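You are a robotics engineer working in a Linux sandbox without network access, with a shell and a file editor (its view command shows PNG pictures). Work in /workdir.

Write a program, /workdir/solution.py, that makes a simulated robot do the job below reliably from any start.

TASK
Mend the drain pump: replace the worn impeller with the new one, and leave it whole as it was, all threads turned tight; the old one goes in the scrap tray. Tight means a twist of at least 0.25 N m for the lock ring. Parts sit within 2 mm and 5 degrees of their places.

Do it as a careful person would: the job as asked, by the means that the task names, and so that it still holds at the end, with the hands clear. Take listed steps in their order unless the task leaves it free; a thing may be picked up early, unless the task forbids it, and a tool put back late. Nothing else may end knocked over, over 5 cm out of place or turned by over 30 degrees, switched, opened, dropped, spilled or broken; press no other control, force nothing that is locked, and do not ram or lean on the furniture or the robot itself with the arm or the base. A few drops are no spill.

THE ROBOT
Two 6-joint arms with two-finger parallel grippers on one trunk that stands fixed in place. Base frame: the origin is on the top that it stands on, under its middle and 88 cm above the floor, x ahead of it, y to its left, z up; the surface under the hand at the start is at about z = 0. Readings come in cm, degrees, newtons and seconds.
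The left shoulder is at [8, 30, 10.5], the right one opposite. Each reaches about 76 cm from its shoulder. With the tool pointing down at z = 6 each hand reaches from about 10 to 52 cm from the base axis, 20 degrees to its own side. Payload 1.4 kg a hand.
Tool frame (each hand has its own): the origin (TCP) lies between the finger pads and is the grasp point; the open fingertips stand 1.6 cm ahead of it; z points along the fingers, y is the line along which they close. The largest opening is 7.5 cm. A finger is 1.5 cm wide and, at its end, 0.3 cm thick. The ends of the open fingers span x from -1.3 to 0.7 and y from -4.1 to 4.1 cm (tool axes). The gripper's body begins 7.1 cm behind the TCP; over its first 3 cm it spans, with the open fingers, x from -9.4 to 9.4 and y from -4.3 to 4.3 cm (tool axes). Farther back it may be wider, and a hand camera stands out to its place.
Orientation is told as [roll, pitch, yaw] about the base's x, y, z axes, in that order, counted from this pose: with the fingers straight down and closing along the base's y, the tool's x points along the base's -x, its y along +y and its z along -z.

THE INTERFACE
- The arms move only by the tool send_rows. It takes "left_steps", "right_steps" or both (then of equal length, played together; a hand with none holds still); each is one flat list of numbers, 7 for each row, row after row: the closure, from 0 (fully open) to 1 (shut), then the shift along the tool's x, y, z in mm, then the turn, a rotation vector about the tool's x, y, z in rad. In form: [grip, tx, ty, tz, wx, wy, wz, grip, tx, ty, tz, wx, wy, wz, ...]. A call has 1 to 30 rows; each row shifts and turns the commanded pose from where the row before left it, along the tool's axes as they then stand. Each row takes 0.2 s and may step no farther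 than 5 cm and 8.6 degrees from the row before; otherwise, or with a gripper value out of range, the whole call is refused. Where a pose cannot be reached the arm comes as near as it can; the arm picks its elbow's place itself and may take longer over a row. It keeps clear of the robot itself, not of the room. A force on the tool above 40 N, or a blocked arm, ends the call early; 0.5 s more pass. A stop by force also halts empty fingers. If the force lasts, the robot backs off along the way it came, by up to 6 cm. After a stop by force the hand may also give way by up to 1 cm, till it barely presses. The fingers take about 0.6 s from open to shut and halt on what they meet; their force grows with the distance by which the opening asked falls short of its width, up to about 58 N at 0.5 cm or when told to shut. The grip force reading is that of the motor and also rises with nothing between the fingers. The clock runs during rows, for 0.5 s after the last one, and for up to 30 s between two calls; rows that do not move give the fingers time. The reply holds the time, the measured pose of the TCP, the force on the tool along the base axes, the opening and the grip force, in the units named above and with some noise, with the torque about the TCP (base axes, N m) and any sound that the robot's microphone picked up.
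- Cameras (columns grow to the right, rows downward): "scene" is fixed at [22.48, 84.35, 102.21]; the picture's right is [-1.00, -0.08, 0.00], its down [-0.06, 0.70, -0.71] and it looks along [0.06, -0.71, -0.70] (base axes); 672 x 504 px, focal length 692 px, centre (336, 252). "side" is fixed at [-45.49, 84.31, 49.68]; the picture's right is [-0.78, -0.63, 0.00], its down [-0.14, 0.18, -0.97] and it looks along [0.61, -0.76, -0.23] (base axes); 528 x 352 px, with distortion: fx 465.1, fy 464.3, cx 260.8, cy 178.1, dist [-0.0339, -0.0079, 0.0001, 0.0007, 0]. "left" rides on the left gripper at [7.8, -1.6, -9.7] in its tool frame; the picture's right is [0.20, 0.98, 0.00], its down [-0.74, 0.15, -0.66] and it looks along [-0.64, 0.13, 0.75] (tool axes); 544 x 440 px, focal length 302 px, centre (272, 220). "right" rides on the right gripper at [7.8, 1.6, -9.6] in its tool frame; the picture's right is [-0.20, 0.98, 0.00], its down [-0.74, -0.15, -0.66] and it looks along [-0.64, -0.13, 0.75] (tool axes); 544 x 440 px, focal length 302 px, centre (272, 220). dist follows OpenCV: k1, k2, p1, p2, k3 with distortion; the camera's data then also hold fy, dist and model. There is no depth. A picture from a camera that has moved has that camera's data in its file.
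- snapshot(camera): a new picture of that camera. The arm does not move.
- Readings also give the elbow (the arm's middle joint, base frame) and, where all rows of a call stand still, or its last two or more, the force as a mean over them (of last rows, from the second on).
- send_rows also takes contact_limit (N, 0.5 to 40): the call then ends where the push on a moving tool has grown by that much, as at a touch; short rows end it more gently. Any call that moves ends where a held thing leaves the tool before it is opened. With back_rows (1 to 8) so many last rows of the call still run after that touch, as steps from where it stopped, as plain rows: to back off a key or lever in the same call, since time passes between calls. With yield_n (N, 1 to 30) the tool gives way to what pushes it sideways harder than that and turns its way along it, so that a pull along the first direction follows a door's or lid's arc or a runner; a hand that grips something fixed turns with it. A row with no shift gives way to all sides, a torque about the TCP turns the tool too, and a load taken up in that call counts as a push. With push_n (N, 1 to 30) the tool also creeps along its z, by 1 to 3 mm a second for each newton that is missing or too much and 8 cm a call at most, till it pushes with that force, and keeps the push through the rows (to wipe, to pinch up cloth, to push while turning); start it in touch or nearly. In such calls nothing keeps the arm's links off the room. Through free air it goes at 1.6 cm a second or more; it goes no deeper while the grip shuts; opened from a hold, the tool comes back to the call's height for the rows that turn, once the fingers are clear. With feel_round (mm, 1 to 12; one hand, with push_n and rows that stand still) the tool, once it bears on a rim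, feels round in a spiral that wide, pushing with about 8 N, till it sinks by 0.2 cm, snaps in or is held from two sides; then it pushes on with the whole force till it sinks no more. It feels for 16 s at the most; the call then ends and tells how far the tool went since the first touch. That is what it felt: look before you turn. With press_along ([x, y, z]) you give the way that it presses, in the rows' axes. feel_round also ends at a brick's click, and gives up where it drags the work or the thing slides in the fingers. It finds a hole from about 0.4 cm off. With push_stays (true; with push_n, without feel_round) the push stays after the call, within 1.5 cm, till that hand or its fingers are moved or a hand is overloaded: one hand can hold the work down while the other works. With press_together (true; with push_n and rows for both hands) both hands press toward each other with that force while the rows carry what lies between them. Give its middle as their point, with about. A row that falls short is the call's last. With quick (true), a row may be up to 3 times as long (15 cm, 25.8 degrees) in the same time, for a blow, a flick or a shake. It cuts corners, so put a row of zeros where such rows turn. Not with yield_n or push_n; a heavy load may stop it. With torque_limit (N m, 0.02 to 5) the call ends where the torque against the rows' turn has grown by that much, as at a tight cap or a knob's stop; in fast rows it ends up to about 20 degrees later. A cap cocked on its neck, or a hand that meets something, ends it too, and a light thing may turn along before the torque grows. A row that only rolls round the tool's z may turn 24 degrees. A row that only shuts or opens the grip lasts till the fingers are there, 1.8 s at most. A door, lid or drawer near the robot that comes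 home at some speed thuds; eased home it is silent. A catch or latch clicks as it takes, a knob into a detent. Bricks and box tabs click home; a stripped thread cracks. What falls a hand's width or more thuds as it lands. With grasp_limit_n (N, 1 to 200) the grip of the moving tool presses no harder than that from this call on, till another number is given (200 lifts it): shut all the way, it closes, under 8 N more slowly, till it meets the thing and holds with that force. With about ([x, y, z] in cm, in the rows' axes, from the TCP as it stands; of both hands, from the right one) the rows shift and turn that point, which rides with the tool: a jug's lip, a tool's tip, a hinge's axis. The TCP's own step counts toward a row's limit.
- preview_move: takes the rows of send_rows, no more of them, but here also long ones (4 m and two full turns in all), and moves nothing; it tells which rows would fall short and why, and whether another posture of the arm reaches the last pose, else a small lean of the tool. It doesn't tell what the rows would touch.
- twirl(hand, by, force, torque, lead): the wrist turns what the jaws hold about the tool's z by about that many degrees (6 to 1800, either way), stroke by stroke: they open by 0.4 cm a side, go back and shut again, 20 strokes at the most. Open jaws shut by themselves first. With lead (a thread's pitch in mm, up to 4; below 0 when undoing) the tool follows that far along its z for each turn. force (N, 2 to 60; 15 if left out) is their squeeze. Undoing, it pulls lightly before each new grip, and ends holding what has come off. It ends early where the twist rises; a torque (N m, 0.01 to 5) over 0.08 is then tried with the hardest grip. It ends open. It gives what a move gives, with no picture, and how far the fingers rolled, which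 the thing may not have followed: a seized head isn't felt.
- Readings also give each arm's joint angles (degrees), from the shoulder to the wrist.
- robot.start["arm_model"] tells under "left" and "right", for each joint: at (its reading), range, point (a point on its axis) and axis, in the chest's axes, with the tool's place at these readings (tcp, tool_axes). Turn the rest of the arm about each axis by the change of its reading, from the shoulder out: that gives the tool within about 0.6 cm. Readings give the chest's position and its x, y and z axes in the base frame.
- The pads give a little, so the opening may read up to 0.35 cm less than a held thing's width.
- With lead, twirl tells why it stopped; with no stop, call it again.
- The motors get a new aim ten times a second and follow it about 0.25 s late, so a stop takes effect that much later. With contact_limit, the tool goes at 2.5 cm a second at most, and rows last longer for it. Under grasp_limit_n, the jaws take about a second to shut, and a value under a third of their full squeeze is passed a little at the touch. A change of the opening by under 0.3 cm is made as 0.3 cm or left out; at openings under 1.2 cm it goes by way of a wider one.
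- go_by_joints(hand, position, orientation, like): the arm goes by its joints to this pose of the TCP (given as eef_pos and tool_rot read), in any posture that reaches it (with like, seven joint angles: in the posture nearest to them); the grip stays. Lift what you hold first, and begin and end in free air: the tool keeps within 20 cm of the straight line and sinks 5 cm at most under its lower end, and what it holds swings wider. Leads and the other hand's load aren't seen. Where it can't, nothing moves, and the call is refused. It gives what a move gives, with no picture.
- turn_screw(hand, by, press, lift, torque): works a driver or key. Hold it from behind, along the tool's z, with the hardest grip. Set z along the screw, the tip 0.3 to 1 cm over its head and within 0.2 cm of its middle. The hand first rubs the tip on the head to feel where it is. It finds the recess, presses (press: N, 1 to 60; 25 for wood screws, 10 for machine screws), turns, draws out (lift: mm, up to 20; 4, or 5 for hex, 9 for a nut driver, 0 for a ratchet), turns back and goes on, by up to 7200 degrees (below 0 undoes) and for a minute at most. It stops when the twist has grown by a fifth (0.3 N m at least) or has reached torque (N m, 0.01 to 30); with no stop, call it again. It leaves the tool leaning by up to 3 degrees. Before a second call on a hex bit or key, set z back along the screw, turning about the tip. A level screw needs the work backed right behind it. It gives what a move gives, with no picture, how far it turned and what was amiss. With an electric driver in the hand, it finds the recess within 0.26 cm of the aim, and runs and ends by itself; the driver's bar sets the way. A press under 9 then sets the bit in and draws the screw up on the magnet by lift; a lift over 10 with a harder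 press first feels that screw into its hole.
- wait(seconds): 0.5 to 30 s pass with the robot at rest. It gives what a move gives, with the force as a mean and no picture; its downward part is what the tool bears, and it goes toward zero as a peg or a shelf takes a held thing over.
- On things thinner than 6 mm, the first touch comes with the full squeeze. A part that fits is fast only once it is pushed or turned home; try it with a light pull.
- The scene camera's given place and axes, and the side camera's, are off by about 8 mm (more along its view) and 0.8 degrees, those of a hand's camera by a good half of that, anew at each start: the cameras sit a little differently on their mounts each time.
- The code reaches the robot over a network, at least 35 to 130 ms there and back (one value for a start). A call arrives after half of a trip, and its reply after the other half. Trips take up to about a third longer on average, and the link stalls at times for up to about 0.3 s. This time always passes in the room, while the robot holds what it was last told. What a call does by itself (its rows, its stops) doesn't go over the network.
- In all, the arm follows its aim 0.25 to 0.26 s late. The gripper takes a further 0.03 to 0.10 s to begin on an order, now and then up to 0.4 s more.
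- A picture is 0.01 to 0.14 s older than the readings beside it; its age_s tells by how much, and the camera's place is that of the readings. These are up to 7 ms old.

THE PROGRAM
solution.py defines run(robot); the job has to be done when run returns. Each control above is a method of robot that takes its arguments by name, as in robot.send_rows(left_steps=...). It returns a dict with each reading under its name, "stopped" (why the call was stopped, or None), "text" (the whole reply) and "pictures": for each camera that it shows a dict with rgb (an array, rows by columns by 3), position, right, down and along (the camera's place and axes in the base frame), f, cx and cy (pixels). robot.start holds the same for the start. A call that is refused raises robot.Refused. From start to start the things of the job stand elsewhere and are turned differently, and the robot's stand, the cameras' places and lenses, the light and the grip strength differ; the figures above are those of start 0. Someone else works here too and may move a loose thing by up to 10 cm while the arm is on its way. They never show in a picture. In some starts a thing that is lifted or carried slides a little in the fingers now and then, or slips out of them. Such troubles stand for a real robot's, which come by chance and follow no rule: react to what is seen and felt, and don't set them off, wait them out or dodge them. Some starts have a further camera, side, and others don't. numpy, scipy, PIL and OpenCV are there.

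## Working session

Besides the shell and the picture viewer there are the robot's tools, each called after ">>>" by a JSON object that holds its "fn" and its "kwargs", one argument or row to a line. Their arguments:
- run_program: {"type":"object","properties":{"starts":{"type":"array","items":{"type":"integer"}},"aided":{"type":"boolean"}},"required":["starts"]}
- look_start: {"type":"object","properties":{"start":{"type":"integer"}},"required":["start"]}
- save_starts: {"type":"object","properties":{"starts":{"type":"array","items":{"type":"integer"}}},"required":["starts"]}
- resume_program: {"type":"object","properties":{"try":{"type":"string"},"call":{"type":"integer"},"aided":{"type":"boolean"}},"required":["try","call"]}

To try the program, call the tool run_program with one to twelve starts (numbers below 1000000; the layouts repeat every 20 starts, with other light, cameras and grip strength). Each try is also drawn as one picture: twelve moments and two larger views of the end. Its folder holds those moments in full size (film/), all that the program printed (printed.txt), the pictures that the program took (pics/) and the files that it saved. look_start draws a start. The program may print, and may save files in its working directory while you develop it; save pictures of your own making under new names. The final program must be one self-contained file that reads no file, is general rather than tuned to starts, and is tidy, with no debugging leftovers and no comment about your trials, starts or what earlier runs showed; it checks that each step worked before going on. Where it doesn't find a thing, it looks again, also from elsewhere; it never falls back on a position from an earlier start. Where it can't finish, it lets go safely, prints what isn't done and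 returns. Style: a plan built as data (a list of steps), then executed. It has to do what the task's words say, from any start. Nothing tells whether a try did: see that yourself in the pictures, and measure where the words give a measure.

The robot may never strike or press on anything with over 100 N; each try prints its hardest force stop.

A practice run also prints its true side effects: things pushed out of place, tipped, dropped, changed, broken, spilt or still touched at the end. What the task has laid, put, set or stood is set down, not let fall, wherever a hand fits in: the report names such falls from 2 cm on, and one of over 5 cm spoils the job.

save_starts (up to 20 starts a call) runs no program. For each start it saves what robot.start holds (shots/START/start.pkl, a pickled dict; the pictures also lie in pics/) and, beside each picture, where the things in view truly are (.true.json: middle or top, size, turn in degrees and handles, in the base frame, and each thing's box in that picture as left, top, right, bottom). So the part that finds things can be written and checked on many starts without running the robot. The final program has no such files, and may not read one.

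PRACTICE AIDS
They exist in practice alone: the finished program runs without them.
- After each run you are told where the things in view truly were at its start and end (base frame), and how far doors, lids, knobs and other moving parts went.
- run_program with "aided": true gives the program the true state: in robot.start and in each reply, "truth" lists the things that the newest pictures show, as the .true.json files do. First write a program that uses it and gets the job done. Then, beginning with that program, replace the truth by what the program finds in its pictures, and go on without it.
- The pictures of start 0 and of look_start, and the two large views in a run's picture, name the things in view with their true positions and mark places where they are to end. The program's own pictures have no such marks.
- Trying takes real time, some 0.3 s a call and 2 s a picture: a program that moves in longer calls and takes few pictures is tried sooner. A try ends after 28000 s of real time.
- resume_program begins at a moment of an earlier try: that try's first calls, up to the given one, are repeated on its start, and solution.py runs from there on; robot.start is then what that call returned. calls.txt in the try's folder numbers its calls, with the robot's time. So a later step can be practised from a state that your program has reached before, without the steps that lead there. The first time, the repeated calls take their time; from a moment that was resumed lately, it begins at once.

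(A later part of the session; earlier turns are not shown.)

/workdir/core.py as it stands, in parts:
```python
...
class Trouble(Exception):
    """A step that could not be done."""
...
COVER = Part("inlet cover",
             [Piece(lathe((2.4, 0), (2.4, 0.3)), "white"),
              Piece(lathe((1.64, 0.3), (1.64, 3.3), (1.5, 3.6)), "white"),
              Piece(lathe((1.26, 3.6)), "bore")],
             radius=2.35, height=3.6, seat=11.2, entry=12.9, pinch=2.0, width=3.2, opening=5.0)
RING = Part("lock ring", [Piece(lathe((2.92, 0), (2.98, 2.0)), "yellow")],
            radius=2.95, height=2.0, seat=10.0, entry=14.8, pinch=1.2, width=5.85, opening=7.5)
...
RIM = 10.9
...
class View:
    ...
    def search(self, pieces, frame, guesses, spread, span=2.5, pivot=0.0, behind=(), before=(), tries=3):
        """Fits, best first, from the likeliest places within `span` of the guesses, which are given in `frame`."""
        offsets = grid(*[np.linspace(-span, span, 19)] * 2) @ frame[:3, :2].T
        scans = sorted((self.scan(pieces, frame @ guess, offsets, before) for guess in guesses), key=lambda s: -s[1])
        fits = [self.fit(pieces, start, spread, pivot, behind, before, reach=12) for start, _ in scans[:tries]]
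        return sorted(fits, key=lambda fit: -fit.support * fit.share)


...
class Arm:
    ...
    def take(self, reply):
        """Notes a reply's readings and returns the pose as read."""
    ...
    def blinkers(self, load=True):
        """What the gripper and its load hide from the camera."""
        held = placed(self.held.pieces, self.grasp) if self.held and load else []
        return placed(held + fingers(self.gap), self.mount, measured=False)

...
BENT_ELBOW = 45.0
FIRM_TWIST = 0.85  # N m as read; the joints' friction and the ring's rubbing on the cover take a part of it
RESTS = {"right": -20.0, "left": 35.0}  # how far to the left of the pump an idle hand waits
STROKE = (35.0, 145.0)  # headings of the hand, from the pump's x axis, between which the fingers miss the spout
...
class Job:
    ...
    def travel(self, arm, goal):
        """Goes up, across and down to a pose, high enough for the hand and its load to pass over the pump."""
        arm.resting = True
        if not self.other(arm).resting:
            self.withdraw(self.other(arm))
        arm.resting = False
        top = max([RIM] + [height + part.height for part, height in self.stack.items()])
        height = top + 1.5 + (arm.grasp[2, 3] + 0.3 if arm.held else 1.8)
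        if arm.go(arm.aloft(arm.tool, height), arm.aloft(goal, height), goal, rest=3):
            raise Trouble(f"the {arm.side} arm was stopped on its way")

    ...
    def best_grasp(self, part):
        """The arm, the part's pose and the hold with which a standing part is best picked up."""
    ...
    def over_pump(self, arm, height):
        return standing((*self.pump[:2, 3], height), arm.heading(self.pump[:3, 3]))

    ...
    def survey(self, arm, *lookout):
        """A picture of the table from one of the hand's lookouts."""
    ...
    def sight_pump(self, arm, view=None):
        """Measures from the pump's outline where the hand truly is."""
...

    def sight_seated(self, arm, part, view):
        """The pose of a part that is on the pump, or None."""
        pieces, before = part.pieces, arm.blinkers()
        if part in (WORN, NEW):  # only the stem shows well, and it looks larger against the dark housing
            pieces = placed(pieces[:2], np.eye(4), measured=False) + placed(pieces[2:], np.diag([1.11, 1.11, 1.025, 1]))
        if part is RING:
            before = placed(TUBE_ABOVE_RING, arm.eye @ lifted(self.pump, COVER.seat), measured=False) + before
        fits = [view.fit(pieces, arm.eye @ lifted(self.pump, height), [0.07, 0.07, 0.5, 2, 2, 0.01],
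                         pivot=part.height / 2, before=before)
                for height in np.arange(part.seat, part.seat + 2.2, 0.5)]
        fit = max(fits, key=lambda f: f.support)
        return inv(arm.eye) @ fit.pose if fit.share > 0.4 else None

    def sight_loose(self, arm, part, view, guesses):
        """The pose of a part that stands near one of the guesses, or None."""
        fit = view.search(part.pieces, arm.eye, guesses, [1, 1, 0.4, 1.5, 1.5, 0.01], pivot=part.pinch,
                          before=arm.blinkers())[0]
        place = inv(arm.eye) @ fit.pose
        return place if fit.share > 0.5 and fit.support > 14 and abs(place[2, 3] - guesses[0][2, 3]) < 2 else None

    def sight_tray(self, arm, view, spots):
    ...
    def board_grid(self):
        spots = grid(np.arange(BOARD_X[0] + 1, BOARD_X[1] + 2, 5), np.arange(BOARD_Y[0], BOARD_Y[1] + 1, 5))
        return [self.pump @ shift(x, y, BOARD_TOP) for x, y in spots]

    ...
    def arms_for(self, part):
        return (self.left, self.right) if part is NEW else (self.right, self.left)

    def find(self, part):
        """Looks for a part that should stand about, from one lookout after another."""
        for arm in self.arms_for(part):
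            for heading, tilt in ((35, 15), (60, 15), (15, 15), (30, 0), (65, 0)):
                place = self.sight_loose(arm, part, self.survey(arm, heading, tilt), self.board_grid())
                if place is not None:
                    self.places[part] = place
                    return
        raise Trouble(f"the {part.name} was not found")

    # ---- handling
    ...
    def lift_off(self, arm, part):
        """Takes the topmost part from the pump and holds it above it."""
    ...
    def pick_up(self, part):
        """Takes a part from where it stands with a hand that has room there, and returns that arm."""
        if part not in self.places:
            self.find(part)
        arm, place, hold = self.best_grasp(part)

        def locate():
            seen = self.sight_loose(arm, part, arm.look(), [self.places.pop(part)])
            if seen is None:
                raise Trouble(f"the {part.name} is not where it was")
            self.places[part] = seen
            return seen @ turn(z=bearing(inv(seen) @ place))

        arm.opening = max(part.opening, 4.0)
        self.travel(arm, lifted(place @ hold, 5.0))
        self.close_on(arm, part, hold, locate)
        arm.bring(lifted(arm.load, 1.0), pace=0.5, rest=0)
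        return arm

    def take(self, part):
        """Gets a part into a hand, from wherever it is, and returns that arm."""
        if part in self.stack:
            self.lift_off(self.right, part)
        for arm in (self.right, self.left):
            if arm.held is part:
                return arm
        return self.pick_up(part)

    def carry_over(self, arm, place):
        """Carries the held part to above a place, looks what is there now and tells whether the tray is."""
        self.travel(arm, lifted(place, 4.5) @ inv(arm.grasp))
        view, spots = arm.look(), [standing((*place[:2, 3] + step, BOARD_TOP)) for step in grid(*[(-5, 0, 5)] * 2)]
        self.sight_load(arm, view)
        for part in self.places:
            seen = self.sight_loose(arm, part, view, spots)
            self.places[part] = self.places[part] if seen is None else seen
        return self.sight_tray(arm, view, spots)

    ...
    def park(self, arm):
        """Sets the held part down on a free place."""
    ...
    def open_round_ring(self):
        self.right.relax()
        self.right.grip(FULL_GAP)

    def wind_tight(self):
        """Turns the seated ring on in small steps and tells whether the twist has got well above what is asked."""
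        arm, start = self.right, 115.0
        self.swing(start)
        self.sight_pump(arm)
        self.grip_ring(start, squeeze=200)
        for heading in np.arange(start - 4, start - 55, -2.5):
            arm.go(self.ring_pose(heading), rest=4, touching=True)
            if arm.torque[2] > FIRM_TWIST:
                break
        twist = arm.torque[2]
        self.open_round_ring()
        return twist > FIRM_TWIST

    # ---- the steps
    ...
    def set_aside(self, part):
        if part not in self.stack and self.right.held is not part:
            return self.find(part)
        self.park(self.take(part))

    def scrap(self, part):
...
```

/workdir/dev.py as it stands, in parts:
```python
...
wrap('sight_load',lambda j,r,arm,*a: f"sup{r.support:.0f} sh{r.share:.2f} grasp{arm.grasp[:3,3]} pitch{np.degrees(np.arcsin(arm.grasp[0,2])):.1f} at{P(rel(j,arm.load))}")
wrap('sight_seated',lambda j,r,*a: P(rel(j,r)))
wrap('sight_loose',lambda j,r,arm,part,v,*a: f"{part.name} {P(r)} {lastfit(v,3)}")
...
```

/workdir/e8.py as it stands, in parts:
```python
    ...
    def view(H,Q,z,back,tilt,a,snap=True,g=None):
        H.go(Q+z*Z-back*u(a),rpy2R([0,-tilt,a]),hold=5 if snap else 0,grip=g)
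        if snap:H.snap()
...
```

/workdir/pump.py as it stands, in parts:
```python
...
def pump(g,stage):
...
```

```bash
cd /workdir
grep -E '^#(38[5-9]|39[0-9]|40[0-2]|43[0-9]|44[0-4]) ' runs/033_start23/log.txt | sed -e 's/ r .* n[0-9]* p/ p/' | cut -c1-120
```

```text
#385 t586 p[31.83, -5.77, 12.02] F[-5.1, -5.1, -0.3] T[0.14, -0.56, 0.82] g5.79/55.4 R[32.0, -4.9, 11.0]y-59t0 
#386 t588 p[31.83, -5.76, 12.03] F[-4.9, -4.0, 0.7] T[0.06, -0.51, 0.99] g5.79/55.9 C[32.0, -5.0, 13.0]y28t0 R[32.0, -4.
#387 t589 p[31.85, -5.7, 12.06] F[-3.5, -3.9, 0.4] T[0.02, -0.06, 1.09] g5.76/55.6 R[32.0, -4.9, 11.0]y-61t0 
#388 t591 p[31.9, -5.53, 12.09] F[-3.6, -3.0, -0.4] T[-0.06, -0.07, 1.06] g5.76/55.6 T[32.0, -5.0, 11.6]y-63t0 C[32.0, -
#389 t592 p[31.95, -5.48, 12.1] F[-3.7, -3.0, 0.0] T[0.0, -0.29, 0.99] g5.79/56.7 R[32.0, -4.9, 11.0]y-62t0 
#390 t594 p[31.94, -5.46, 12.09] F[-3.8, -3.6, -0.4] T[-0.01, -0.28, 1.09] g5.79/56.2 R[32.0, -4.9, 11.0]y-63t0 
#391 t596 p[31.96, -5.46, 12.11] F[-3.4, -3.4, -0.3] T[-0.01, -0.12, 1.19] g5.76/55.2 C[32.0, -5.0, 13.0]y26t0 R[32.0, -
#392 t598 p[32.01, -5.35, 12.13] F[-0.7, -2.7, -0.2] T[-0.15, 0.12, 1.22] g5.73/53.0  
#393 t599 p[31.99, -5.42, 12.16] F[-2.5, -2.2, 0.4] T[-0.06, 0.09, 1.31] g5.73/53.4 T[32.0, -5.0, 11.6]y-64t0 C[32.0, -5
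#394 t601 p[32.02, -5.28, 12.17] F[-3.4, -2.4, -0.4] T[-0.04, 0.06, 1.35] g5.73/53.3  
#395 t603 p[32.05, -5.27, 12.2] F[-3.2, -2.3, -0.1] T[0.07, 0.23, 1.34] g5.76/54.5 R[32.0, -4.9, 11.0]y-66t0 
#396 t605 p[32.25, -5.03, 12.2] F[4.4, 3.5, 2.6] T[-0.05, 0.08, 0.97] g5.7/51.5 C[32.0, -5.0, 13.0]y24t0 
#397 t606 p[32.23, -5.06, 12.18] F[-4.0, -2.5, 1.5] T[0.09, -0.25, 1.16] g5.7/50.6 N[32.0, -5.0, 10.3]y-57t0 R[32.0, -5.
#398 t608 p[32.26, -5.08, 12.23] F[3.8, 4.9, 1.8] T[0.0, -0.02, 1.32] g5.7/51.3 R[32.0, -5.0, 11.0]y-67t0 
#399 t610 p[32.3, -5.0, 12.18] F[0.2, 0.5, -0.4] T[0.04, 0.14, 1.45] g5.73/52.9 T[32.0, -5.0, 11.6]y-65t0 
#400 t612 p[32.34, -5.01, 12.24] F[2.5, 6.4, 1.6] T[-0.14, -0.16, 0.92] g5.7/51.4 C[32.0, -5.0, 13.0]y23t0 R[32.0, -5.0,
#401 t613 p[32.33, -5.01, 12.22] F[2.1, 4.2, 1.3] T[-0.09, -0.13, 0.58] g5.7/52.1  
#402 t614 p[32.33, -4.99, 12.19] F[1.5, 5.0, 4.1] T[-0.16, -0.16, 0.31] g5.7/51.7  
#430 t657 p[32.15, -4.75, 12.16] F[-1.5, -0.5, -0.1] T[-0.06, 0.3, 0.66] g5.6/46.1 R[32.0, -5.0, 11.0]y-57t0 
#431 t658 p[32.18, -4.73, 12.17] F[-3.3, -1.3, -0.7] T[-0.04, 0.07, 0.76] g5.6/45.7 C[32.0, -5.1, 13.0]y24t0 R[32.0, -5.
#432 t660 p[32.2, -4.74, 12.17] F[-0.6, 1.0, -0.8] T[0.02, 0.12, 0.93] g5.6/45.2 T[32.0, -5.1, 11.6]y-65t0 
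#433 t662 p[32.25, -4.65, 12.18] F[-4.0, -2.3, 0.1] T[0.01, -0.08, 0.96] g5.6/45.0 C[32.0, -5.1, 13.0]y23t0 R[32.0, -5.0
#434 t663 p[32.25, -4.7, 12.15] F[1.4, 2.1, 4.5] T[0.04, 0.08, 1.03] g5.6/46.0  
#435 t665 p[32.26, -4.72, 12.17] F[-0.1, -0.4, -0.7] T[0.06, 0.18, 1.22] g5.6/46.2 C[32.0, -5.1, 13.0]y22t0 R[32.0, -5.0
#436 t667 p[32.7, -4.38, 12.22] F[-2.1, -0.6, -0.9] T[0.03, -0.05, 0.11] g5.22/51.3 R[32.0, -5.0, 11.0]y-62t0 
#437 t669 p[32.8, -4.36, 12.21] F[2.2, 4.0, 5.5] T[0.0, 0.02, 0.22] g5.18/47.6  
#438 t670 p[32.88, -4.31, 12.2] F[1.8, 3.7, 5.6] T[-0.06, -0.06, 0.38] g5.12/45.4  
#439 t672 p[32.93, -4.29, 12.2] F[-0.8, 0.6, 1.3] T[-0.01, -0.13, 0.53] g5.09/55.2 T[32.0, -5.1, 11.6]y-66t0 
#440 t674 p[32.97, -4.26, 12.22] F[1.6, 2.0, 1.8] T[0.02, -0.06, 0.67] g5.06/54.5  
#441 t676 p[32.99, -4.26, 12.23] F[1.6, 2.8, 2.3] T[-0.05, -0.03, 0.95] g5.06/54.3  
#442 t678 p[34.08, -2.75, 12.3] F[-0.4, 0.0, -0.5] T[0.01, -0.03, -0.02] g0.0/43.0 C[32.0, -5.1, 13.0]y21t0 R[32.0, -5.0
#443 t680 p[34.04, -3.07, 12.21] F[2.8, 4.3, 2.9] T[0.09, -0.03, 0.05] g0.0/43.8  
#444 t682 p[34.06, -3.09, 12.21] F[2.1, 4.1, 3.1] T[0.05, -0.05, 0.06] g0.0/43.4  
```

```bash
cd /workdir && cp core.py core_v4.py && python3 - <<'EOF'
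s=open('core.py').read()
def rep(a,b):
    global s
    assert s.count(a)==1,(s.count(a),a)
    s=s.replace(a,b)
rep('''FIRM_TWIST = 0.85  # N m as read; the joints' friction and the ring's rubbing on the cover take a part of it
''','''TWIST_AIM, TWIST_LEAST = 0.95, 0.75  # N m as read; the joints' friction and the rubbing cover take a part of it
''')
rep('''        arm, start = self.right, 115.0
''','''        arm, start, twist = self.right, 115.0, 0.0
''')
rep('''            if arm.torque[2] > FIRM_TWIST:
                break
        twist = arm.torque[2]
        self.open_round_ring()
        return twist > FIRM_TWIST
''','''            twist, slipping = max(twist, arm.torque[2]), arm.gap < RING.width - 0.3
            if twist > TWIST_AIM or slipping:
                break
        self.open_round_ring()
        return twist > TWIST_LEAST
''')
rep('''    def sight_loose(self, arm, part, view, guesses):
        """The pose of a part that stands near one of the guesses, or None."""
        fit = view.search(part.pieces, arm.eye, guesses, [1, 1, 0.4, 1.5, 1.5, 0.01], pivot=part.pinch,
                          before=arm.blinkers())[0]
        place = inv(arm.eye) @ fit.pose
        return place if fit.share > 0.5 and fit.support > 14 and abs(place[2, 3] - guesses[0][2, 3]) < 2 else None
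''','''    def sight_loose(self, arm, part, view, guesses, least=0.5):
        """The pose of a part that stands near one of the guesses, and not where another one does, or None."""
        for fit in view.search(part.pieces, arm.eye, guesses, [1, 1, 0.4, 1.5, 1.5, 0.01], pivot=part.pinch,
                               before=arm.blinkers()):
            place = inv(arm.eye) @ fit.pose
            taken = any(norm((place - spot)[:2, 3]) < part.radius + other.radius - 1.5
                        for other, spot in self.places.items() if other is not part)
            if fit.share > least and fit.support > 14 and abs(place[2, 3] - guesses[0][2, 3]) < 2 and not taken:
                return place
        return None
''')
rep('''            seen = self.sight_loose(arm, part, view, spots)
''','''            seen = self.sight_loose(arm, part, view, spots, least=0.7)
''')
rep('''        top = max([RIM] + [height + part.height for part, height in self.stack.items()])
        height = top + 1.5 + (arm.grasp[2, 3] + 0.3 if arm.held else 1.8)
''','''        tops = [height + part.height for part, height in self.stack.items()]
        if arm.held:
            height = max([RIM] + tops) + 1.8 + arm.grasp[2, 3]
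        else:
            height = max([COVER.seat + COVER.height] + tops) + 3.3
''')
rep('''        """Looks for a part that should stand about, from one lookout after another."""
        for arm in self.arms_for(part):
            for heading, tilt in ((35, 15), (60, 15), (15, 15), (30, 0), (65, 0)):
                place = self.sight_loose(arm, part, self.survey(arm, heading, tilt), self.board_grid())
                if place is not None:
                    self.places[part] = place
                    return
        raise Trouble(f"the {part.name} was not found")
''','''        """Looks for a part unless its place is known: from one lookout after another, and then on the pump."""
        if part in self.stack or part in self.places or part in (self.right.held, self.left.held):
            return
        for arm in self.arms_for(part):
            for heading, tilt in ((35, 15), (60, 15), (15, 15), (30, 0), (65, 0)):
                place = self.sight_loose(arm, part, self.survey(arm, heading, tilt), self.board_grid())
                if place is not None:
                    self.places[part] = place
                    return
        arm = self.right
        self.travel(arm, self.over_pump(arm, part.entry + 2.0) @ self.hold(arm, part))
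        seen = self.sight_seated(arm, part, self.sight_pump(arm), least=0.6)
        if seen is None:
            raise Trouble(f"the {part.name} was not found")
        self.stack[part] = seen[2, 3]
''')
rep('''    def sight_seated(self, arm, part, view):''','''    def sight_seated(self, arm, part, view, least=0.4):''')
rep('''        return inv(arm.eye) @ fit.pose if fit.share > 0.4 else None''','''        return inv(arm.eye) @ fit.pose if fit.share > least else None''')
rep('''        if part not in self.places:
            self.find(part)
        arm, place, hold = self.best_grasp(part)
''','''        arm, place, hold = self.best_grasp(part)
''')
rep('''        if part in self.stack:
            self.lift_off(self.right, part)
''','''        self.find(part)
        if part in self.stack:
            self.lift_off(self.right, part)
''')
rep('''        if part not in self.stack and self.right.held is not part:
            return self.find(part)
        self.park(self.take(part))
''','''        self.find(part)
        if part not in self.places:
            self.park(self.take(part))
''')
open('core.py','w').write(s)
EOF
sed -i "s/wrap('sight_seated',lambda j,r,\*a: P(rel(j,r)))/wrap('sight_seated',lambda j,r,arm,part,v,*a: P(rel(j,r))+' '+lastfit(v,5))/" dev.py; grep -n "sight_seated" dev.py; awk 'length>120' core.py; python3 -c "import core"; echo '{}' > devcfg.json
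```

```text
59:wrap('sight_seated',lambda j,r,arm,part,v,*a: P(rel(j,r))+' '+lastfit(v,5))
```

>>> {"fn": "run_program", "kwargs": {
  "starts": [36,38,1040,2041,3042,4043,5044,6045,7047,8049,9050,10051],
  "aided": true
}}

```text
start 36: the program ran to its end; ended at 570 s after 371 calls; force stops 0; side effects: none; picture: runs/034_start36/film.png
truly, at the start (base frame, cm): coin trap middle [32.0, -5.0, 11.6], turned -90.0 degrees; inlet cover middle [32.0, -5.0, 13.0], turned -90.0 degrees; new impeller middle [34.6, 13.4, 2.7], turned 41.0 degrees; lock ring middle [32.0, -5.0, 11.0], turned -90.0 degrees; scrap top [39.0, -25.0, 1.3], turned -90.0 degrees; scrap tray middle [39.0, -25.0, 2.0], turned -90.0 degrees; wringer crank middle [34.5, 47.0, 14.5], turned to 0.0 degrees (shut 0.0, open 360.0); scrubbing brush middle [55.0, -35.0, 2.0], turned -165.0 degrees; wringer top roller middle [33.0, 47.0, 19.9], turned to -0.0 degrees (shut 0.0, open 360.0); crank washer crank middle [25.0, -41.0, 21.9], turned to -0.0 degrees (shut 0.0, open 360.0); drain pump middle [32.0, -5.0, 5.9], turned -90.0 degrees; pump board middle [33.0, -5.0, 1.0], turned -90.0 degrees; soap bar middle [58.0, -49.0, 1.7], turned -110.0 degrees; pump leaflet middle [58.1, -5.5, 14.3], turned -90.0 degrees; crank washer middle [25.0, -62.2, 12.0], turned 90.0 degrees
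truly, at the end (base frame, cm): coin trap middle [32.0, -4.9, 11.6], turned -89.0 degrees; inlet cover middle [32.0, -4.9, 13.0], turned -61.0 degrees; new impeller middle [31.9, -5.0, 10.3], turned 18.0 degrees; lock ring middle [31.9, -5.0, 11.0], turned -48.0 degrees; worn impeller middle [39.1, -25.2, 3.1], turned -123.0 degrees; scrap top [39.0, -25.0, 1.3], turned -90.0 degrees; crank washer crank middle [25.0, -41.0, 21.9], turned to -0.0 degrees (shut 0.0, open 360.0); wringer top roller middle [33.0, 47.0, 19.9], turned to -0.0 degrees (shut 0.0, open 360.0); wringer crank middle [34.5, 47.0, 14.5], turned to 0.0 degrees (shut 0.0, open 360.0); scrap tray middle [39.0, -25.0, 2.0], turned -90.0 degrees; drain pump middle [31.9, -5.0, 5.9], turned -90.0 degrees; pump board middle [33.0, -5.0, 1.0], turned -90.0 degrees; scrubbing brush middle [55.0, -35.0, 2.0], turned -165.0 degrees; pump leaflet middle [58.1, -5.5, 14.3], turned -90.0 degrees; crank washer middle [25.0, -62.2, 12.0], turned 90.0 degrees
truly, parts that move: wringer crank turns from 0 (shut) to 360 (open) degrees: 0 at the start, 0 to 0 on the way, 0 at the end; wringer top roller turns from 0 (shut) to 360 (open) degrees: -0 at the start, -0 to -0 on the way, -0 at the end; crank washer crank turns from 0 (shut) to 360 (open) degrees: -0 at the start, -0 to -0 on the way, -0 at the end
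256   the inlet cover does not go home
done 371 1277s

start 38: the program ran to its end; ended at 601 s after 373 calls; force stops 0; side effects: none; picture: runs/034_start38/film.png
truly, at the start (base frame, cm): coin trap middle [32.0, -5.0, 11.6], turned -90.0 degrees; inlet cover middle [32.0, -5.0, 13.0], turned -90.0 degrees; new impeller middle [31.4, 12.2, 2.7], turned 151.0 degrees; lock ring middle [32.0, -5.0, 11.0], turned -90.0 degrees; scrap top [39.0, -25.0, 1.3], turned -90.0 degrees; scrap tray middle [39.0, -25.0, 2.0], turned -90.0 degrees; wringer crank middle [34.5, 47.0, 14.5], turned to 0.0 degrees (shut 0.0, open 360.0); scrubbing brush middle [55.0, -35.0, 2.0], turned -165.0 degrees; wringer top roller middle [33.0, 47.0, 19.9], turned to -0.0 degrees (shut 0.0, open 360.0); crank washer crank middle [25.0, -41.0, 21.9], turned to -0.0 degrees (shut 0.0, open 360.0); drain pump middle [32.0, -5.0, 5.9], turned -90.0 degrees; pump board middle [33.0, -5.0, 1.0], turned -90.0 degrees; soap bar middle [58.0, -49.0, 1.7], turned -110.0 degrees; pump leaflet middle [57.0, -5.0, 14.3], turned -90.0 degrees; crank washer middle [25.0, -62.2, 12.0], turned 90.0 degrees
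truly, at the end (base frame, cm): coin trap middle [32.0, -5.0, 11.6], turned -92.0 degrees; inlet cover middle [31.9, -5.0, 13.0], turned -37.0 degrees; new impeller middle [32.0, -5.0, 10.3], turned 132.0 degrees; lock ring middle [32.0, -5.0, 11.0], turned -92.0 degrees; worn impeller middle [39.1, -25.2, 3.1], turned -125.0 degrees; scrap top [39.0, -25.0, 1.3], turned -90.0 degrees; crank washer crank middle [25.0, -41.0, 21.9], turned to -0.0 degrees (shut 0.0, open 360.0); wringer top roller middle [33.0, 47.0, 19.9], turned to -0.0 degrees (shut 0.0, open 360.0); wringer crank middle [34.5, 47.0, 14.5], turned to 0.0 degrees (shut 0.0, open 360.0); scrap tray middle [39.0, -25.0, 2.0], turned -90.0 degrees; drain pump middle [32.0, -5.0, 5.9], turned -91.0 degrees; pump board middle [33.0, -5.0, 1.0], turned -90.0 degrees; scrubbing brush middle [55.0, -35.0, 2.0], turned -165.0 degrees; pump leaflet middle [57.0, -5.0, 14.3], turned -90.0 degrees; crank washer middle [25.0, -62.2, 12.0], turned 90.0 degrees; soap bar middle [58.0, -49.0, 1.7], turned -110.0 degrees
truly, parts that move: wringer crank turns from 0 (shut) to 360 (open) degrees: 0 at the start, 0 to 0 on the way, 0 at the end; wringer top roller turns from 0 (shut) to 360 (open) degrees: -0 at the start, -0 to -0 on the way, -0 at the end; crank washer crank turns from 0 (shut) to 360 (open) degrees: -0 at the start, -0 to -0 on the way, -0 at the end
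done 373 1296s

start 1040: the program ran to its end; ended at 380 s after 259 calls; force stops 0; side effects: dp impeller is still touched; picture: runs/034_start1040/film.png
truly, at the start (base frame, cm): coin trap middle [32.0, -10.0, 11.6], turned -90.0 degrees; inlet cover middle [32.0, -10.0, 13.0], turned -90.0 degrees; new impeller middle [31.5, 12.6, 2.7], turned -76.0 degrees; lock ring middle [32.0, -10.0, 11.0], turned -90.0 degrees; scrap top [39.0, -30.0, 1.3], turned -90.0 degrees; scrap tray middle [39.0, -30.0, 2.0], turned -90.0 degrees; wringer crank middle [34.5, 42.0, 14.5], turned to 0.0 degrees (shut 0.0, open 360.0); wringer top roller middle [33.0, 42.0, 19.9], turned to -0.0 degrees (shut 0.0, open 360.0); scrubbing brush middle [55.0, -40.0, 2.0], turned -165.0 degrees; drain pump middle [32.0, -10.0, 5.9], turned -90.0 degrees; pump board middle [33.0, -10.0, 1.0], turned -90.0 degrees; crank washer crank middle [25.0, -46.0, 21.9], turned to -0.0 degrees (shut 0.0, open 360.0); pump leaflet middle [60.0, -10.9, 14.3], turned -91.0 degrees; soap bar middle [58.0, -54.0, 1.7], turned -110.0 degrees; crank washer middle [25.0, -67.2, 12.0], turned 90.0 degrees
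truly, at the end (base frame, cm): coin trap middle [29.6, -33.9, 2.2], turned -135.0 degrees; inlet cover middle [24.2, 1.6, 2.7], turned -69.0 degrees; new impeller middle [32.1, -10.3, 14.4], turned -131.0 degrees; lock ring middle [26.8, -26.9, 1.9], turned -73.0 degrees; worn impeller middle [39.1, -30.1, 3.1], turned -126.0 degrees; scrap top [39.0, -30.0, 1.3], turned -90.0 degrees; drain pump middle [32.0, -10.0, 5.9], turned -90.0 degrees; pump board middle [33.0, -10.0, 1.0], turned -90.0 degrees; crank washer crank middle [25.0, -46.0, 21.9], turned to -0.0 degrees (shut 0.0, open 360.0); scrap tray middle [39.0, -30.0, 2.0], turned -90.0 degrees; pump leaflet middle [60.0, -10.9, 14.3], turned -91.0 degrees; scrubbing brush middle [55.0, -40.0, 2.0], turned -165.0 degrees; crank washer middle [25.0, -67.2, 12.0], turned 90.0 degrees; soap bar middle [58.0, -54.0, 1.7], turned -110.0 degrees
truly, parts that move: wringer crank turns from 0 (shut) to 360 (open) degrees: 0 at the start, 0 to 0 on the way, 0 at the end; wringer top roller turns from 0 (shut) to 360 (open) degrees: -0 at the start, -0 to -0 on the way, -0 at the end; crank washer crank turns from 0 (shut) to 360 (open) degrees: -0 at the start, -0 to -0 on the way, -0 at the end
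192   a pose is out of the left arm's reach
231   the new impeller does not go home
242   the new impeller does not go home
259   the new impeller does not go home
FAILED 259 Trouble('the new impeller does not go home')

start 2041: the program ran to its end; ended at 403 s after 271 calls; force stops 0; side effects: none; picture: runs/034_start2041/film.png
truly, at the start (base frame, cm): coin trap middle [32.0, -10.0, 11.6], turned -90.0 degrees; inlet cover middle [32.0, -10.0, 13.0], turned -90.0 degrees; new impeller middle [34.3, 9.6, 2.7], turned -76.0 degrees; lock ring middle [32.0, -10.0, 11.0], turned -90.0 degrees; scrap top [39.0, -30.0, 1.3], turned -90.0 degrees; scrap tray middle [39.0, -30.0, 2.0], turned -90.0 degrees; wringer crank middle [34.5, 42.0, 14.5], turned to 0.0 degrees (shut 0.0, open 360.0); wringer top roller middle [33.0, 42.0, 19.9], turned to -0.0 degrees (shut 0.0, open 360.0); scrubbing brush middle [55.0, -40.0, 2.0], turned -165.0 degrees; drain pump middle [32.0, -10.0, 5.9], turned -90.0 degrees; pump board middle [33.0, -10.0, 1.0], turned -90.0 degrees; crank washer crank middle [25.0, -46.0, 21.9], turned to -0.0 degrees (shut 0.0, open 360.0); pump leaflet middle [57.0, -10.0, 14.3], turned -90.0 degrees; soap bar middle [58.0, -54.0, 1.7], turned -110.0 degrees; crank washer middle [25.0, -67.2, 12.0], turned 90.0 degrees; crank washer paddle middle [25.0, -68.0, 5.2], turned to -0.0 degrees (shut 0.0, open 360.0)
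truly, at the end (base frame, cm): coin trap middle [32.1, -10.0, 11.6], turned -94.0 degrees; inlet cover middle [23.8, 1.5, 2.7], turned -68.0 degrees; new impeller middle [32.0, -10.0, 10.3], turned -128.0 degrees; lock ring middle [28.7, -26.2, 1.9], turned -68.0 degrees; worn impeller middle [39.1, -29.9, 3.1], turned -124.0 degrees; scrap top [39.0, -30.0, 1.3], turned -90.0 degrees; drain pump middle [32.0, -10.0, 5.9], turned -90.0 degrees; pump board middle [33.0, -10.0, 1.0], turned -90.0 degrees; wringer top roller middle [33.0, 42.0, 19.9], turned to -0.0 degrees (shut 0.0, open 360.0); wringer crank middle [34.5, 42.0, 14.5], turned to 0.0 degrees (shut 0.0, open 360.0); pump leaflet middle [57.0, -10.0, 14.3], turned -90.0 degrees; scrap tray middle [39.0, -30.0, 2.0], turned -90.0 degrees; duster middle [-11.0, -6.6, -19.6], its own corners [[-12.0, 4.4, -29.1], [-10.8, -14.7, -29.9], [-10.4, -16.3, -26.2], [-9.4, 2.8, -27.0]], 9% lying open
truly, parts that move: wringer crank turns from 0 (shut) to 360 (open) degrees: 0 at the start, 0 to 0 on the way, 0 at the end; wringer top roller turns from 0 (shut) to 360 (open) degrees: -0 at the start, -0 to -0 on the way, -0 at the end; crank washer crank turns from 0 (shut) to 360 (open) degrees: -0 at the start, -0 to -0 on the way, -0 at the end; crank washer paddle turns from 0 (shut) to 360 (open) degrees: -0 at the start, -0 to -0 on the way, -0 at the end
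243   the inlet cover is not where it was
251   the inlet cover is not where it was
259   the inlet cover is not where it was
271   the inlet cover is not where it was
FAILED 271 Trouble('the inlet cover is not where it was')

start 3042: the program ran to its end; ended at 577 s after 367 calls; force stops 0; side effects: none; picture: runs/034_start3042/film.png
truly, at the start (base frame, cm): coin trap middle [32.0, -5.0, 11.6], turned -90.0 degrees; inlet cover middle [32.0, -5.0, 13.0], turned -90.0 degrees; new impeller middle [33.3, 7.9, 2.7], turned -94.0 degrees; lock ring middle [32.0, -5.0, 11.0], turned -90.0 degrees; scrap top [39.0, -25.0, 1.3], turned -90.0 degrees; scrap tray middle [39.0, -25.0, 2.0], turned -90.0 degrees; wringer crank middle [34.5, 47.0, 14.5], turned to 0.0 degrees (shut 0.0, open 360.0); scrubbing brush middle [55.0, -35.0, 2.0], turned -165.0 degrees; wringer top roller middle [33.0, 47.0, 19.9], turned to -0.0 degrees (shut 0.0, open 360.0); crank washer crank middle [25.0, -41.0, 21.9], turned to -0.0 degrees (shut 0.0, open 360.0); drain pump middle [32.0, -5.0, 5.9], turned -90.0 degrees; pump board middle [33.0, -5.0, 1.0], turned -90.0 degrees; soap bar middle [58.0, -49.0, 1.7], turned -110.0 degrees; pump leaflet middle [57.0, -5.0, 14.3], turned -90.0 degrees; crank washer middle [25.0, -62.2, 12.0], turned 90.0 degrees; crank washer paddle middle [25.0, -63.0, 5.2], turned to -0.0 degrees (shut 0.0, open 360.0)
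truly, at the end (base frame, cm): coin trap middle [32.0, -4.9, 11.6], turned -149.0 degrees; inlet cover middle [32.0, -4.9, 13.0], turned -67.0 degrees; new impeller middle [32.0, -5.0, 10.3], turned -109.0 degrees; lock ring middle [32.0, -5.0, 11.0], turned -45.0 degrees; worn impeller middle [39.1, -25.2, 3.1], turned -125.0 degrees; scrap top [39.0, -25.0, 1.3], turned -90.0 degrees; crank washer crank middle [25.0, -41.0, 21.9], turned to -0.0 degrees (shut 0.0, open 360.0); wringer top roller middle [33.0, 47.0, 19.9], turned to -0.0 degrees (shut 0.0, open 360.0); wringer crank middle [34.5, 47.0, 14.5], turned to 0.0 degrees (shut 0.0, open 360.0); scrap tray middle [39.0, -25.0, 2.0], turned -90.0 degrees; drain pump middle [32.0, -5.0, 5.9], turned -90.0 degrees; pump board middle [33.0, -5.0, 1.0], turned -90.0 degrees; scrubbing brush middle [55.0, -35.0, 2.0], turned -165.0 degrees; pump leaflet middle [57.0, -5.0, 14.3], turned -90.0 degrees; crank washer middle [25.0, -62.2, 12.0], turned 90.0 degrees; crank washer paddle middle [25.0, -63.0, 5.2], turned to -0.0 degrees (shut 0.0, open 360.0)
truly, parts that move: wringer crank turns from 0 (shut) to 360 (open) degrees: 0 at the start, 0 to 0 on the way, 0 at the end; wringer top roller turns from 0 (shut) to 360 (open) degrees: -0 at the start, -0 to -0 on the way, -0 at the end; crank washer crank turns from 0 (shut) to 360 (open) degrees: -0 at the start, -0 to -0 on the way, -0 at the end; crank washer paddle turns from 0 (shut) to 360 (open) degrees: -0 at the start, -0 to -0 on the way, -0 at the end
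done 367 1269s

start 4043: the program ran to its end; ended at 586 s after 378 calls; force stops 0; side effects: none; picture: runs/034_start4043/film.png
truly, at the start (base frame, cm): coin trap middle [32.0, -5.0, 11.6], turned -90.0 degrees; inlet cover middle [32.0, -5.0, 13.0], turned -90.0 degrees; new impeller middle [30.3, 11.4, 2.7], turned -39.0 degrees; lock ring middle [32.0, -5.0, 11.0], turned -90.0 degrees; scrap top [39.0, -25.0, 1.3], turned -90.0 degrees; scrap tray middle [39.0, -25.0, 2.0], turned -90.0 degrees; wringer crank middle [34.5, 47.0, 14.5], turned to 0.0 degrees (shut 0.0, open 360.0); scrubbing brush middle [55.0, -35.0, 2.0], turned -165.0 degrees; crank washer crank middle [25.0, -41.0, 21.9], turned to -0.0 degrees (shut 0.0, open 360.0); drain pump middle [32.0, -5.0, 5.9], turned -90.0 degrees; pump board middle [33.0, -5.0, 1.0], turned -90.0 degrees; soap bar middle [58.0, -49.0, 1.7], turned -110.0 degrees; pump leaflet middle [57.0, -5.0, 14.3], turned -90.0 degrees; crank washer middle [25.0, -62.2, 12.0], turned 90.0 degrees
truly, at the end (base frame, cm): coin trap middle [32.0, -5.0, 11.6], turned -88.0 degrees; inlet cover middle [32.0, -5.0, 13.0], turned -52.0 degrees; new impeller middle [32.0, -5.0, 10.3], turned -55.0 degrees; lock ring middle [32.0, -5.0, 11.0], turned -65.0 degrees; worn impeller middle [39.1, -25.3, 3.1], turned -127.0 degrees; scrap top [39.0, -25.0, 1.3], turned -90.0 degrees; crank washer crank middle [25.0, -41.0, 21.9], turned to -0.0 degrees (shut 0.0, open 360.0); wringer top roller middle [33.0, 47.0, 19.9], turned to -0.0 degrees (shut 0.0, open 360.0); wringer crank middle [34.5, 47.0, 14.5], turned to 0.0 degrees (shut 0.0, open 360.0); scrap tray middle [39.0, -25.0, 2.0],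 turned -90.0 degrees; drain pump middle [32.0, -5.0, 5.9], turned -91.0 degrees; pump board middle [33.0, -5.0, 1.0], turned -90.0 degrees; scrubbing brush middle [55.0, -35.0, 2.0], turned -165.0 degrees; pump leaflet middle [57.0, -5.0, 14.3], turned -90.0 degrees; crank washer middle [25.0, -62.2, 12.0], turned 90.0 degrees; soap bar middle [58.0, -49.0, 1.7], turned -110.0 degrees
truly, parts that move: wringer crank turns from 0 (shut) to 360 (open) degrees: 0 at the start, 0 to 0 on the way, 0 at the end; crank washer crank turns from 0 (shut) to 360 (open) degrees: -0 at the start, -0 to -0 on the way, -0 at the end; wringer top roller turns from 0 (shut) to 360 (open) degrees: -0 at the start, -0 to -0 on the way, -0 at the end
done 378 1250s

start 5044: the program ran to its end; ended at 389 s after 229 calls; force stops 0; side effects: none; picture: runs/034_start5044/film.png
truly, at the start (base frame, cm): coin trap middle [32.0, -5.0, 11.6], turned -90.0 degrees; inlet cover middle [32.0, -5.0, 13.0], turned -90.0 degrees; new impeller middle [28.7, 8.4, 2.7], turned -109.0 degrees; lock ring middle [32.0, -5.0, 11.0], turned -90.0 degrees; scrap top [39.0, -25.0, 1.3], turned -90.0 degrees; scrap tray middle [39.0, -25.0, 2.0], turned -90.0 degrees; wringer crank middle [34.5, 47.0, 14.5], turned to 0.0 degrees (shut 0.0, open 360.0); scrubbing brush middle [55.0, -35.0, 2.0], turned -165.0 degrees; wringer top roller middle [33.0, 47.0, 19.9], turned to -0.0 degrees (shut 0.0, open 360.0); crank washer crank middle [25.0, -41.0, 21.9], turned to -0.0 degrees (shut 0.0, open 360.0); drain pump middle [32.0, -5.0, 5.9], turned -90.0 degrees; pump board middle [33.0, -5.0, 1.0], turned -90.0 degrees; soap bar middle [58.0, -49.0, 1.7], turned -110.0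 degrees; pump leaflet middle [60.2, -6.9, 14.3], turned -90.0 degrees; crank washer middle [25.0, -62.2, 12.0], turned 90.0 degrees; crank washer paddle middle [25.0, -63.0, 5.2], turned to -0.0 degrees (shut 0.0, open 360.0)
truly, at the end (base frame, cm): coin trap middle [26.5, -29.2, 2.2], turned -131.0 degrees; inlet cover middle [23.2, -16.3, 2.7], turned -65.0 degrees; new impeller middle [28.7, 8.4, 2.7], turned -109.0 degrees; lock ring middle [28.3, -22.2, 1.9], turned -66.0 degrees; worn impeller middle [39.2, -25.2, 3.1], turned -125.0 degrees; scrap top [39.0, -25.0, 1.3], turned -90.0 degrees; drain pump middle [32.0, -5.0, 5.9], turned -90.0 degrees; crank washer crank middle [25.0, -41.0, 21.9], turned to -0.0 degrees (shut 0.0, open 360.0); pump board middle [33.0, -5.0, 1.0], turned -90.0 degrees; scrap tray middle [39.0, -25.0, 2.0], turned -90.0 degrees; pump leaflet middle [60.2, -6.9, 14.3], turned -90.0 degrees; scrubbing brush middle [55.0, -35.0, 2.0], turned -165.0 degrees; crank washer middle [25.0, -62.2, 12.0], turned 90.0 degrees; wringer crank middle [34.5, 47.0, 14.5], turned to 0.0 degrees (shut 0.0, open 360.0); wringer top roller middle [33.0, 47.0, 19.9], turned to -0.0 degrees (shut 0.0, open 360.0); crank washer paddle middle [25.0, -63.0, 5.2], turned to -0.0 degrees (shut 0.0, open 360.0)
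truly, parts that move: wringer crank turns from 0 (shut) to 360 (open) degrees: 0 at the start, 0 to 0 on the way, 0 at the end; wringer top roller turns from 0 (shut) to 360 (open) degrees: -0 at the start, -0 to -0 on the way, -0 at the end; crank washer crank turns from 0 (shut) to 360 (open) degrees: -0 at the start, -0 to -0 on the way, -0 at the end; crank washer paddle turns from 0 (shut) to 360 (open) degrees: -0 at the start, -0 to -0 on the way, -0 at the end
181   the new impeller is not where it was
197   the new impeller is not where it was
213   the new impeller is not where it was
229   the new impeller is not where it was
FAILED 229 Trouble('the new impeller is not where it was')

start 6045: the program ran to its end; ended at 616 s after 377 calls; force stops 0; side effects: none; picture: runs/034_start6045/film.png
truly, at the start (base frame, cm): coin trap middle [32.0, -5.0, 11.6], turned -90.0 degrees; inlet cover middle [32.0, -5.0, 13.0], turned -90.0 degrees; new impeller middle [30.3, 15.9, 2.7], turned -171.0 degrees; lock ring middle [32.0, -5.0, 11.0], turned -90.0 degrees; scrap top [39.0, -25.0, 1.3], turned -90.0 degrees; scrap tray middle [39.0, -25.0, 2.0], turned -90.0 degrees; wringer crank middle [34.5, 47.0, 14.5], turned to 0.0 degrees (shut 0.0, open 360.0); scrubbing brush middle [55.0, -35.0, 2.0], turned -165.0 degrees; wringer top roller middle [33.0, 47.0, 19.9], turned to -0.0 degrees (shut 0.0, open 360.0); crank washer crank middle [25.0, -41.0, 21.9], turned to -0.0 degrees (shut 0.0, open 360.0); drain pump middle [32.0, -5.0, 5.9], turned -90.0 degrees; pump board middle [33.0, -5.0, 1.0], turned -90.0 degrees; pump leaflet middle [58.5, -7.4, 14.3], turned -88.0 degrees; soap bar middle [58.0, -49.0, 1.7], turned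 -110.0 degrees; crank washer middle [25.0, -62.2, 12.0], turned 90.0 degrees; crank washer paddle middle [25.0, -63.0, 5.2], turned to -0.0 degrees (shut 0.0, open 360.0)
truly, at the end (base frame, cm): coin trap middle [31.9, -5.0, 11.6], turned -91.0 degrees; inlet cover middle [31.9, -5.0, 13.0], turned -93.0 degrees; new impeller middle [32.0, -5.0, 10.3], turned 145.0 degrees; lock ring middle [32.0, -5.0, 11.0], turned -53.0 degrees; worn impeller middle [39.0, -25.2, 3.1], turned -124.0 degrees; scrap top [39.0, -25.0, 1.3], turned -90.0 degrees; crank washer crank middle [25.0, -41.0, 21.9], turned to -0.0 degrees (shut 0.0, open 360.0); wringer top roller middle [33.0, 47.0, 19.9], turned to -0.0 degrees (shut 0.0, open 360.0); wringer crank middle [34.5, 47.0, 14.5], turned to 0.0 degrees (shut 0.0, open 360.0); scrap tray middle [39.0, -25.0, 2.0], turned -90.0 degrees; drain pump middle [32.0, -5.0, 5.9], turned -90.0 degrees; pump board middle [33.0, -5.0, 1.0], turned -90.0 degrees; scrubbing brush middle [55.0, -35.0, 2.0], turned -165.0 degrees; pump leaflet middle [58.5, -7.4, 14.3], turned -88.0 degrees; crank washer middle [25.0, -62.2, 12.0], turned 90.0 degrees; crank washer paddle middle [25.0, -63.0, 5.2], turned to -0.0 degrees (shut 0.0, open 360.0)
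truly, parts that move: wringer crank turns from 0 (shut) to 360 (open) degrees: 0 at the start, 0 to 0 on the way, 0 at the end; wringer top roller turns from 0 (shut) to 360 (open) degrees: -0 at the start, -0 to -0 on the way, -0 at the end; crank washer crank turns from 0 (shut) to 360 (open) degrees: -0 at the start, -0 to -0 on the way, -0 at the end; crank washer paddle turns from 0 (shut) to 360 (open) degrees: -0 at the start, -0 to -0 on the way, -0 at the end
169   the new impeller is not where it was
done 377 1267s

start 7047: the program ran to its end; ended at 559 s after 366 calls; force stops 0; side effects: none; picture: runs/034_start7047/film.png
truly, at the start (base frame, cm): coin trap middle [32.0, -5.0, 11.6], turned -90.0 degrees; inlet cover middle [32.0, -5.0, 13.0], turned -90.0 degrees; new impeller middle [33.0, 18.1, 2.7], turned 30.0 degrees; lock ring middle [32.0, -5.0, 11.0], turned -90.0 degrees; scrap top [39.0, -25.0, 1.3], turned -90.0 degrees; scrap tray middle [39.0, -25.0, 2.0], turned -90.0 degrees; wringer crank middle [34.5, 47.0, 14.5], turned to 0.0 degrees (shut 0.0, open 360.0); scrubbing brush middle [55.0, -35.0, 2.0], turned -165.0 degrees; wringer top roller middle [33.0, 47.0, 19.9], turned to -0.0 degrees (shut 0.0, open 360.0); crank washer crank middle [25.0, -41.0, 21.9], turned to -0.0 degrees (shut 0.0, open 360.0); island cupboard drawer middle [46.2, 27.0, -14.3], slid to 0.0 (shut 0.0, open 42.0); drain pump middle [32.0, -5.0, 5.9], turned -90.0 degrees; pump leaflet middle [56.9, -7.0, 14.3], turned -90.0 degrees; pump board middle [33.0, -5.0, 1.0], turned -90.0 degrees; soap bar middle [58.0, -49.0, 1.7], turned -110.0 degrees; crank washer middle [25.0, -62.2, 12.0], turned 90.0 degrees
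truly, at the end (base frame, cm): coin trap middle [32.0, -4.9, 11.6], turned -95.0 degrees; inlet cover middle [32.0, -4.9, 13.0], turned -103.0 degrees; new impeller middle [32.0, -5.0, 10.3], turned -30.0 degrees; lock ring middle [32.0, -5.0, 11.0], turned -92.0 degrees; worn impeller middle [39.0, -25.3, 3.1], turned -126.0 degrees; scrap top [39.0, -25.0, 1.3], turned -90.0 degrees; crank washer crank middle [25.0, -41.0, 21.9], turned to -0.0 degrees (shut 0.0, open 360.0); wringer top roller middle [33.0, 47.0, 19.9], turned to -0.0 degrees (shut 0.0, open 360.0); wringer crank middle [34.5, 47.0, 14.5], turned to 0.0 degrees (shut 0.0, open 360.0); scrap tray middle [39.0, -25.0, 2.0], turned -90.0 degrees; drain pump middle [32.0, -5.0, 5.9], turned -91.0 degrees; pump board middle [33.0, -5.0, 1.0], turned -90.0 degrees; scrubbing brush middle [55.0, -35.0, 2.0], turned -165.0 degrees; pump leaflet middle [56.9, -7.0, 14.3], turned -90.0 degrees; crank washer middle [25.0, -62.2, 12.0], turned 90.0 degrees; island cupboard drawer middle [46.2, 27.0, -14.3], slid to 0.0 (shut 0.0, open 42.0)
truly, parts that move: wringer crank turns from 0 (shut) to 360 (open) degrees: 0 at the start, 0 to 0 on the way, 0 at the end; wringer top roller turns from 0 (shut) to 360 (open) degrees: -0 at the start, -0 to -0 on the way, -0 at the end; crank washer crank turns from 0 (shut) to 360 (open) degrees: -0 at the start, -0 to -0 on the way, -0 at the end; island cupboard drawer slides from 0 (shut) to 420 (open) mm: 0 at the start, 0 to 0 on the way, 0 at the end; crank washer paddle turns from 0 (shut) to 360 (open) degrees: -0 at the start, -0 to -0 on the way, -0 at the end
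done 366 1245s

start 8049: the simulator could not run this start; take another

start 9050: the program ran to its end; ended at 564 s after 373 calls; force stops 0; side effects: none; picture: runs/034_start9050/film.png
truly, at the start (base frame, cm): inlet cover middle [32.0, -5.0, 13.0], turned -90.0 degrees; new impeller middle [28.5, 7.7, 2.7], turned 100.0 degrees; lock ring middle [32.0, -5.0, 11.0], turned -90.0 degrees; scrap top [39.0, -25.0, 1.3], turned -90.0 degrees; scrap tray middle [39.0, -25.0, 2.0], turned -90.0 degrees; wringer crank middle [34.5, 47.0, 14.5], turned to 0.0 degrees (shut 0.0, open 360.0); scrubbing brush middle [55.0, -35.0, 2.0], turned -165.0 degrees; wringer top roller middle [33.0, 47.0, 19.9], turned to -0.0 degrees (shut 0.0, open 360.0); crank washer crank middle [25.0, -41.0, 21.9], turned to -0.0 degrees (shut 0.0, open 360.0); drain pump middle [32.0, -5.0, 5.9], turned -90.0 degrees; pump board middle [33.0, -5.0, 1.0], turned -90.0 degrees; soap bar middle [58.0, -49.0, 1.7], turned -110.0 degrees; pump leaflet middle [59.5, -6.1, 14.3], turned -91.0 degrees; crank washer middle [25.0, -62.2, 12.0], turned 90.0 degrees
truly, at the end (base frame, cm): coin trap middle [32.0, -4.9, 11.6], turned -87.0 degrees; inlet cover middle [32.0, -4.9, 13.0], turned -88.0 degrees; new impeller middle [32.0, -4.9, 10.3], turned 90.0 degrees; lock ring middle [32.0, -4.9, 11.0], turned -74.0 degrees; worn impeller middle [39.1, -25.3, 3.1], turned -119.0 degrees; scrap top [39.0, -25.0, 1.3], turned -90.0 degrees; crank washer crank middle [25.0, -41.0, 21.9], turned to -0.0 degrees (shut 0.0, open 360.0); wringer top roller middle [33.0, 47.0, 19.9], turned to -0.0 degrees (shut 0.0, open 360.0); wringer crank middle [34.5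, 47.0, 14.5], turned to 0.0 degrees (shut 0.0, open 360.0); scrap tray middle [39.0, -25.0, 2.0], turned -90.0 degrees; drain pump middle [32.0, -4.9, 5.9], turned -91.0 degrees; pump board middle [33.0, -5.0, 1.0], turned -90.0 degrees; scrubbing brush middle [55.0, -35.0, 2.0], turned -165.0 degrees; crank washer middle [25.0, -62.2, 12.0], turned 90.0 degrees; pump leaflet middle [59.5, -6.1, 14.3], turned -91.0 degrees; soap bar middle [58.0, -49.0, 1.7], turned -110.0 degrees
truly, parts that move: wringer crank turns from 0 (shut) to 360 (open) degrees: 0 at the start, 0 to 0 on the way, 0 at the end; wringer top roller turns from 0 (shut) to 360 (open) degrees: -0 at the start, -0 to -0 on the way, -0 at the end; crank washer crank turns from 0 (shut) to 360 (open) degrees: -0 at the start, -0 to -0 on the way, -0 at the end
done 373 1210s

start 10051: the program ran to its end; ended at 552 s after 363 calls; force stops 0; side effects: none; picture: runs/034_start10051/film.png
truly, at the start (base frame, cm): coin trap middle [27.0, -5.0, 11.6], turned -90.0 degrees; inlet cover middle [27.0, -5.0, 13.0], turned -90.0 degrees; new impeller middle [27.9, 18.8, 2.7], turned -156.0 degrees; lock ring middle [27.0, -5.0, 11.0], turned -90.0 degrees; scrap top [34.0, -25.0, 1.3], turned -90.0 degrees; scrap tray middle [34.0, -25.0, 2.0], turned -90.0 degrees; pump leaflet middle [52.9, -7.8, 14.3], turned -88.0 degrees; scrubbing brush middle [50.0, -35.0, 2.0], turned -165.0 degrees; wringer crank middle [29.5, 47.0, 14.5], turned to 0.0 degrees (shut 0.0, open 360.0); wringer top roller middle [28.0, 47.0, 19.9], turned to -0.0 degrees (shut 0.0, open 360.0); drain pump middle [27.0, -5.0, 5.9], turned -90.0 degrees; pump board middle [28.0, -5.0, 1.0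], turned -90.0 degrees; crank washer crank middle [20.0, -41.0, 21.9], turned to -0.0 degrees (shut 0.0, open 360.0); soap bar middle [53.0, -49.0, 1.7], turned -110.0 degrees; crank washer middle [20.0, -62.2, 12.0], turned 90.0 degrees
truly, at the end (base frame, cm): coin trap middle [27.0, -4.9, 11.6], turned -86.0 degrees; inlet cover middle [27.0, -4.9, 13.0], turned -77.0 degrees; new impeller middle [27.0, -5.0, 10.3], turned 138.0 degrees; lock ring middle [27.0, -5.0, 11.0], turned -59.0 degrees; worn impeller middle [34.0, -25.2, 3.1], turned -130.0 degrees; scrap top [34.0, -25.0, 1.3], turned -90.0 degrees; crank washer crank middle [20.0, -41.0, 21.9], turned to -0.0 degrees (shut 0.0, open 360.0); wringer top roller middle [28.0, 47.0, 19.9], turned to -0.0 degrees (shut 0.0, open 360.0); wringer crank middle [29.5, 47.0, 14.5], turned to 0.0 degrees (shut 0.0, open 360.0); scrap tray middle [34.0, -25.0, 2.0], turned -90.0 degrees; drain pump middle [27.0, -5.0, 5.9], turned -91.0 degrees; pump board middle [28.0, -5.0, 1.0], turned -90.0 degrees; scrubbing brush middle [50.0, -35.0, 2.0], turned -165.0 degrees; pump leaflet middle [52.9, -7.8, 14.3], turned -88.0 degrees; crank washer middle [20.0, -62.2, 12.0], turned 90.0 degrees; soap bar middle [53.0, -49.0, 1.7], turned -110.0 degrees
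truly, parts that move: wringer crank turns from 0 (shut) to 360 (open) degrees: 0 at the start, 0 to 0 on the way, 0 at the end; wringer top roller turns from 0 (shut) to 360 (open) degrees: -0 at the start, -0 to -0 on the way, -0 at the end; crank washer crank turns from 0 (shut) to 360 (open) degrees: -0 at the start, -0 to -0 on the way, -0 at the end
done 363 1244s
```

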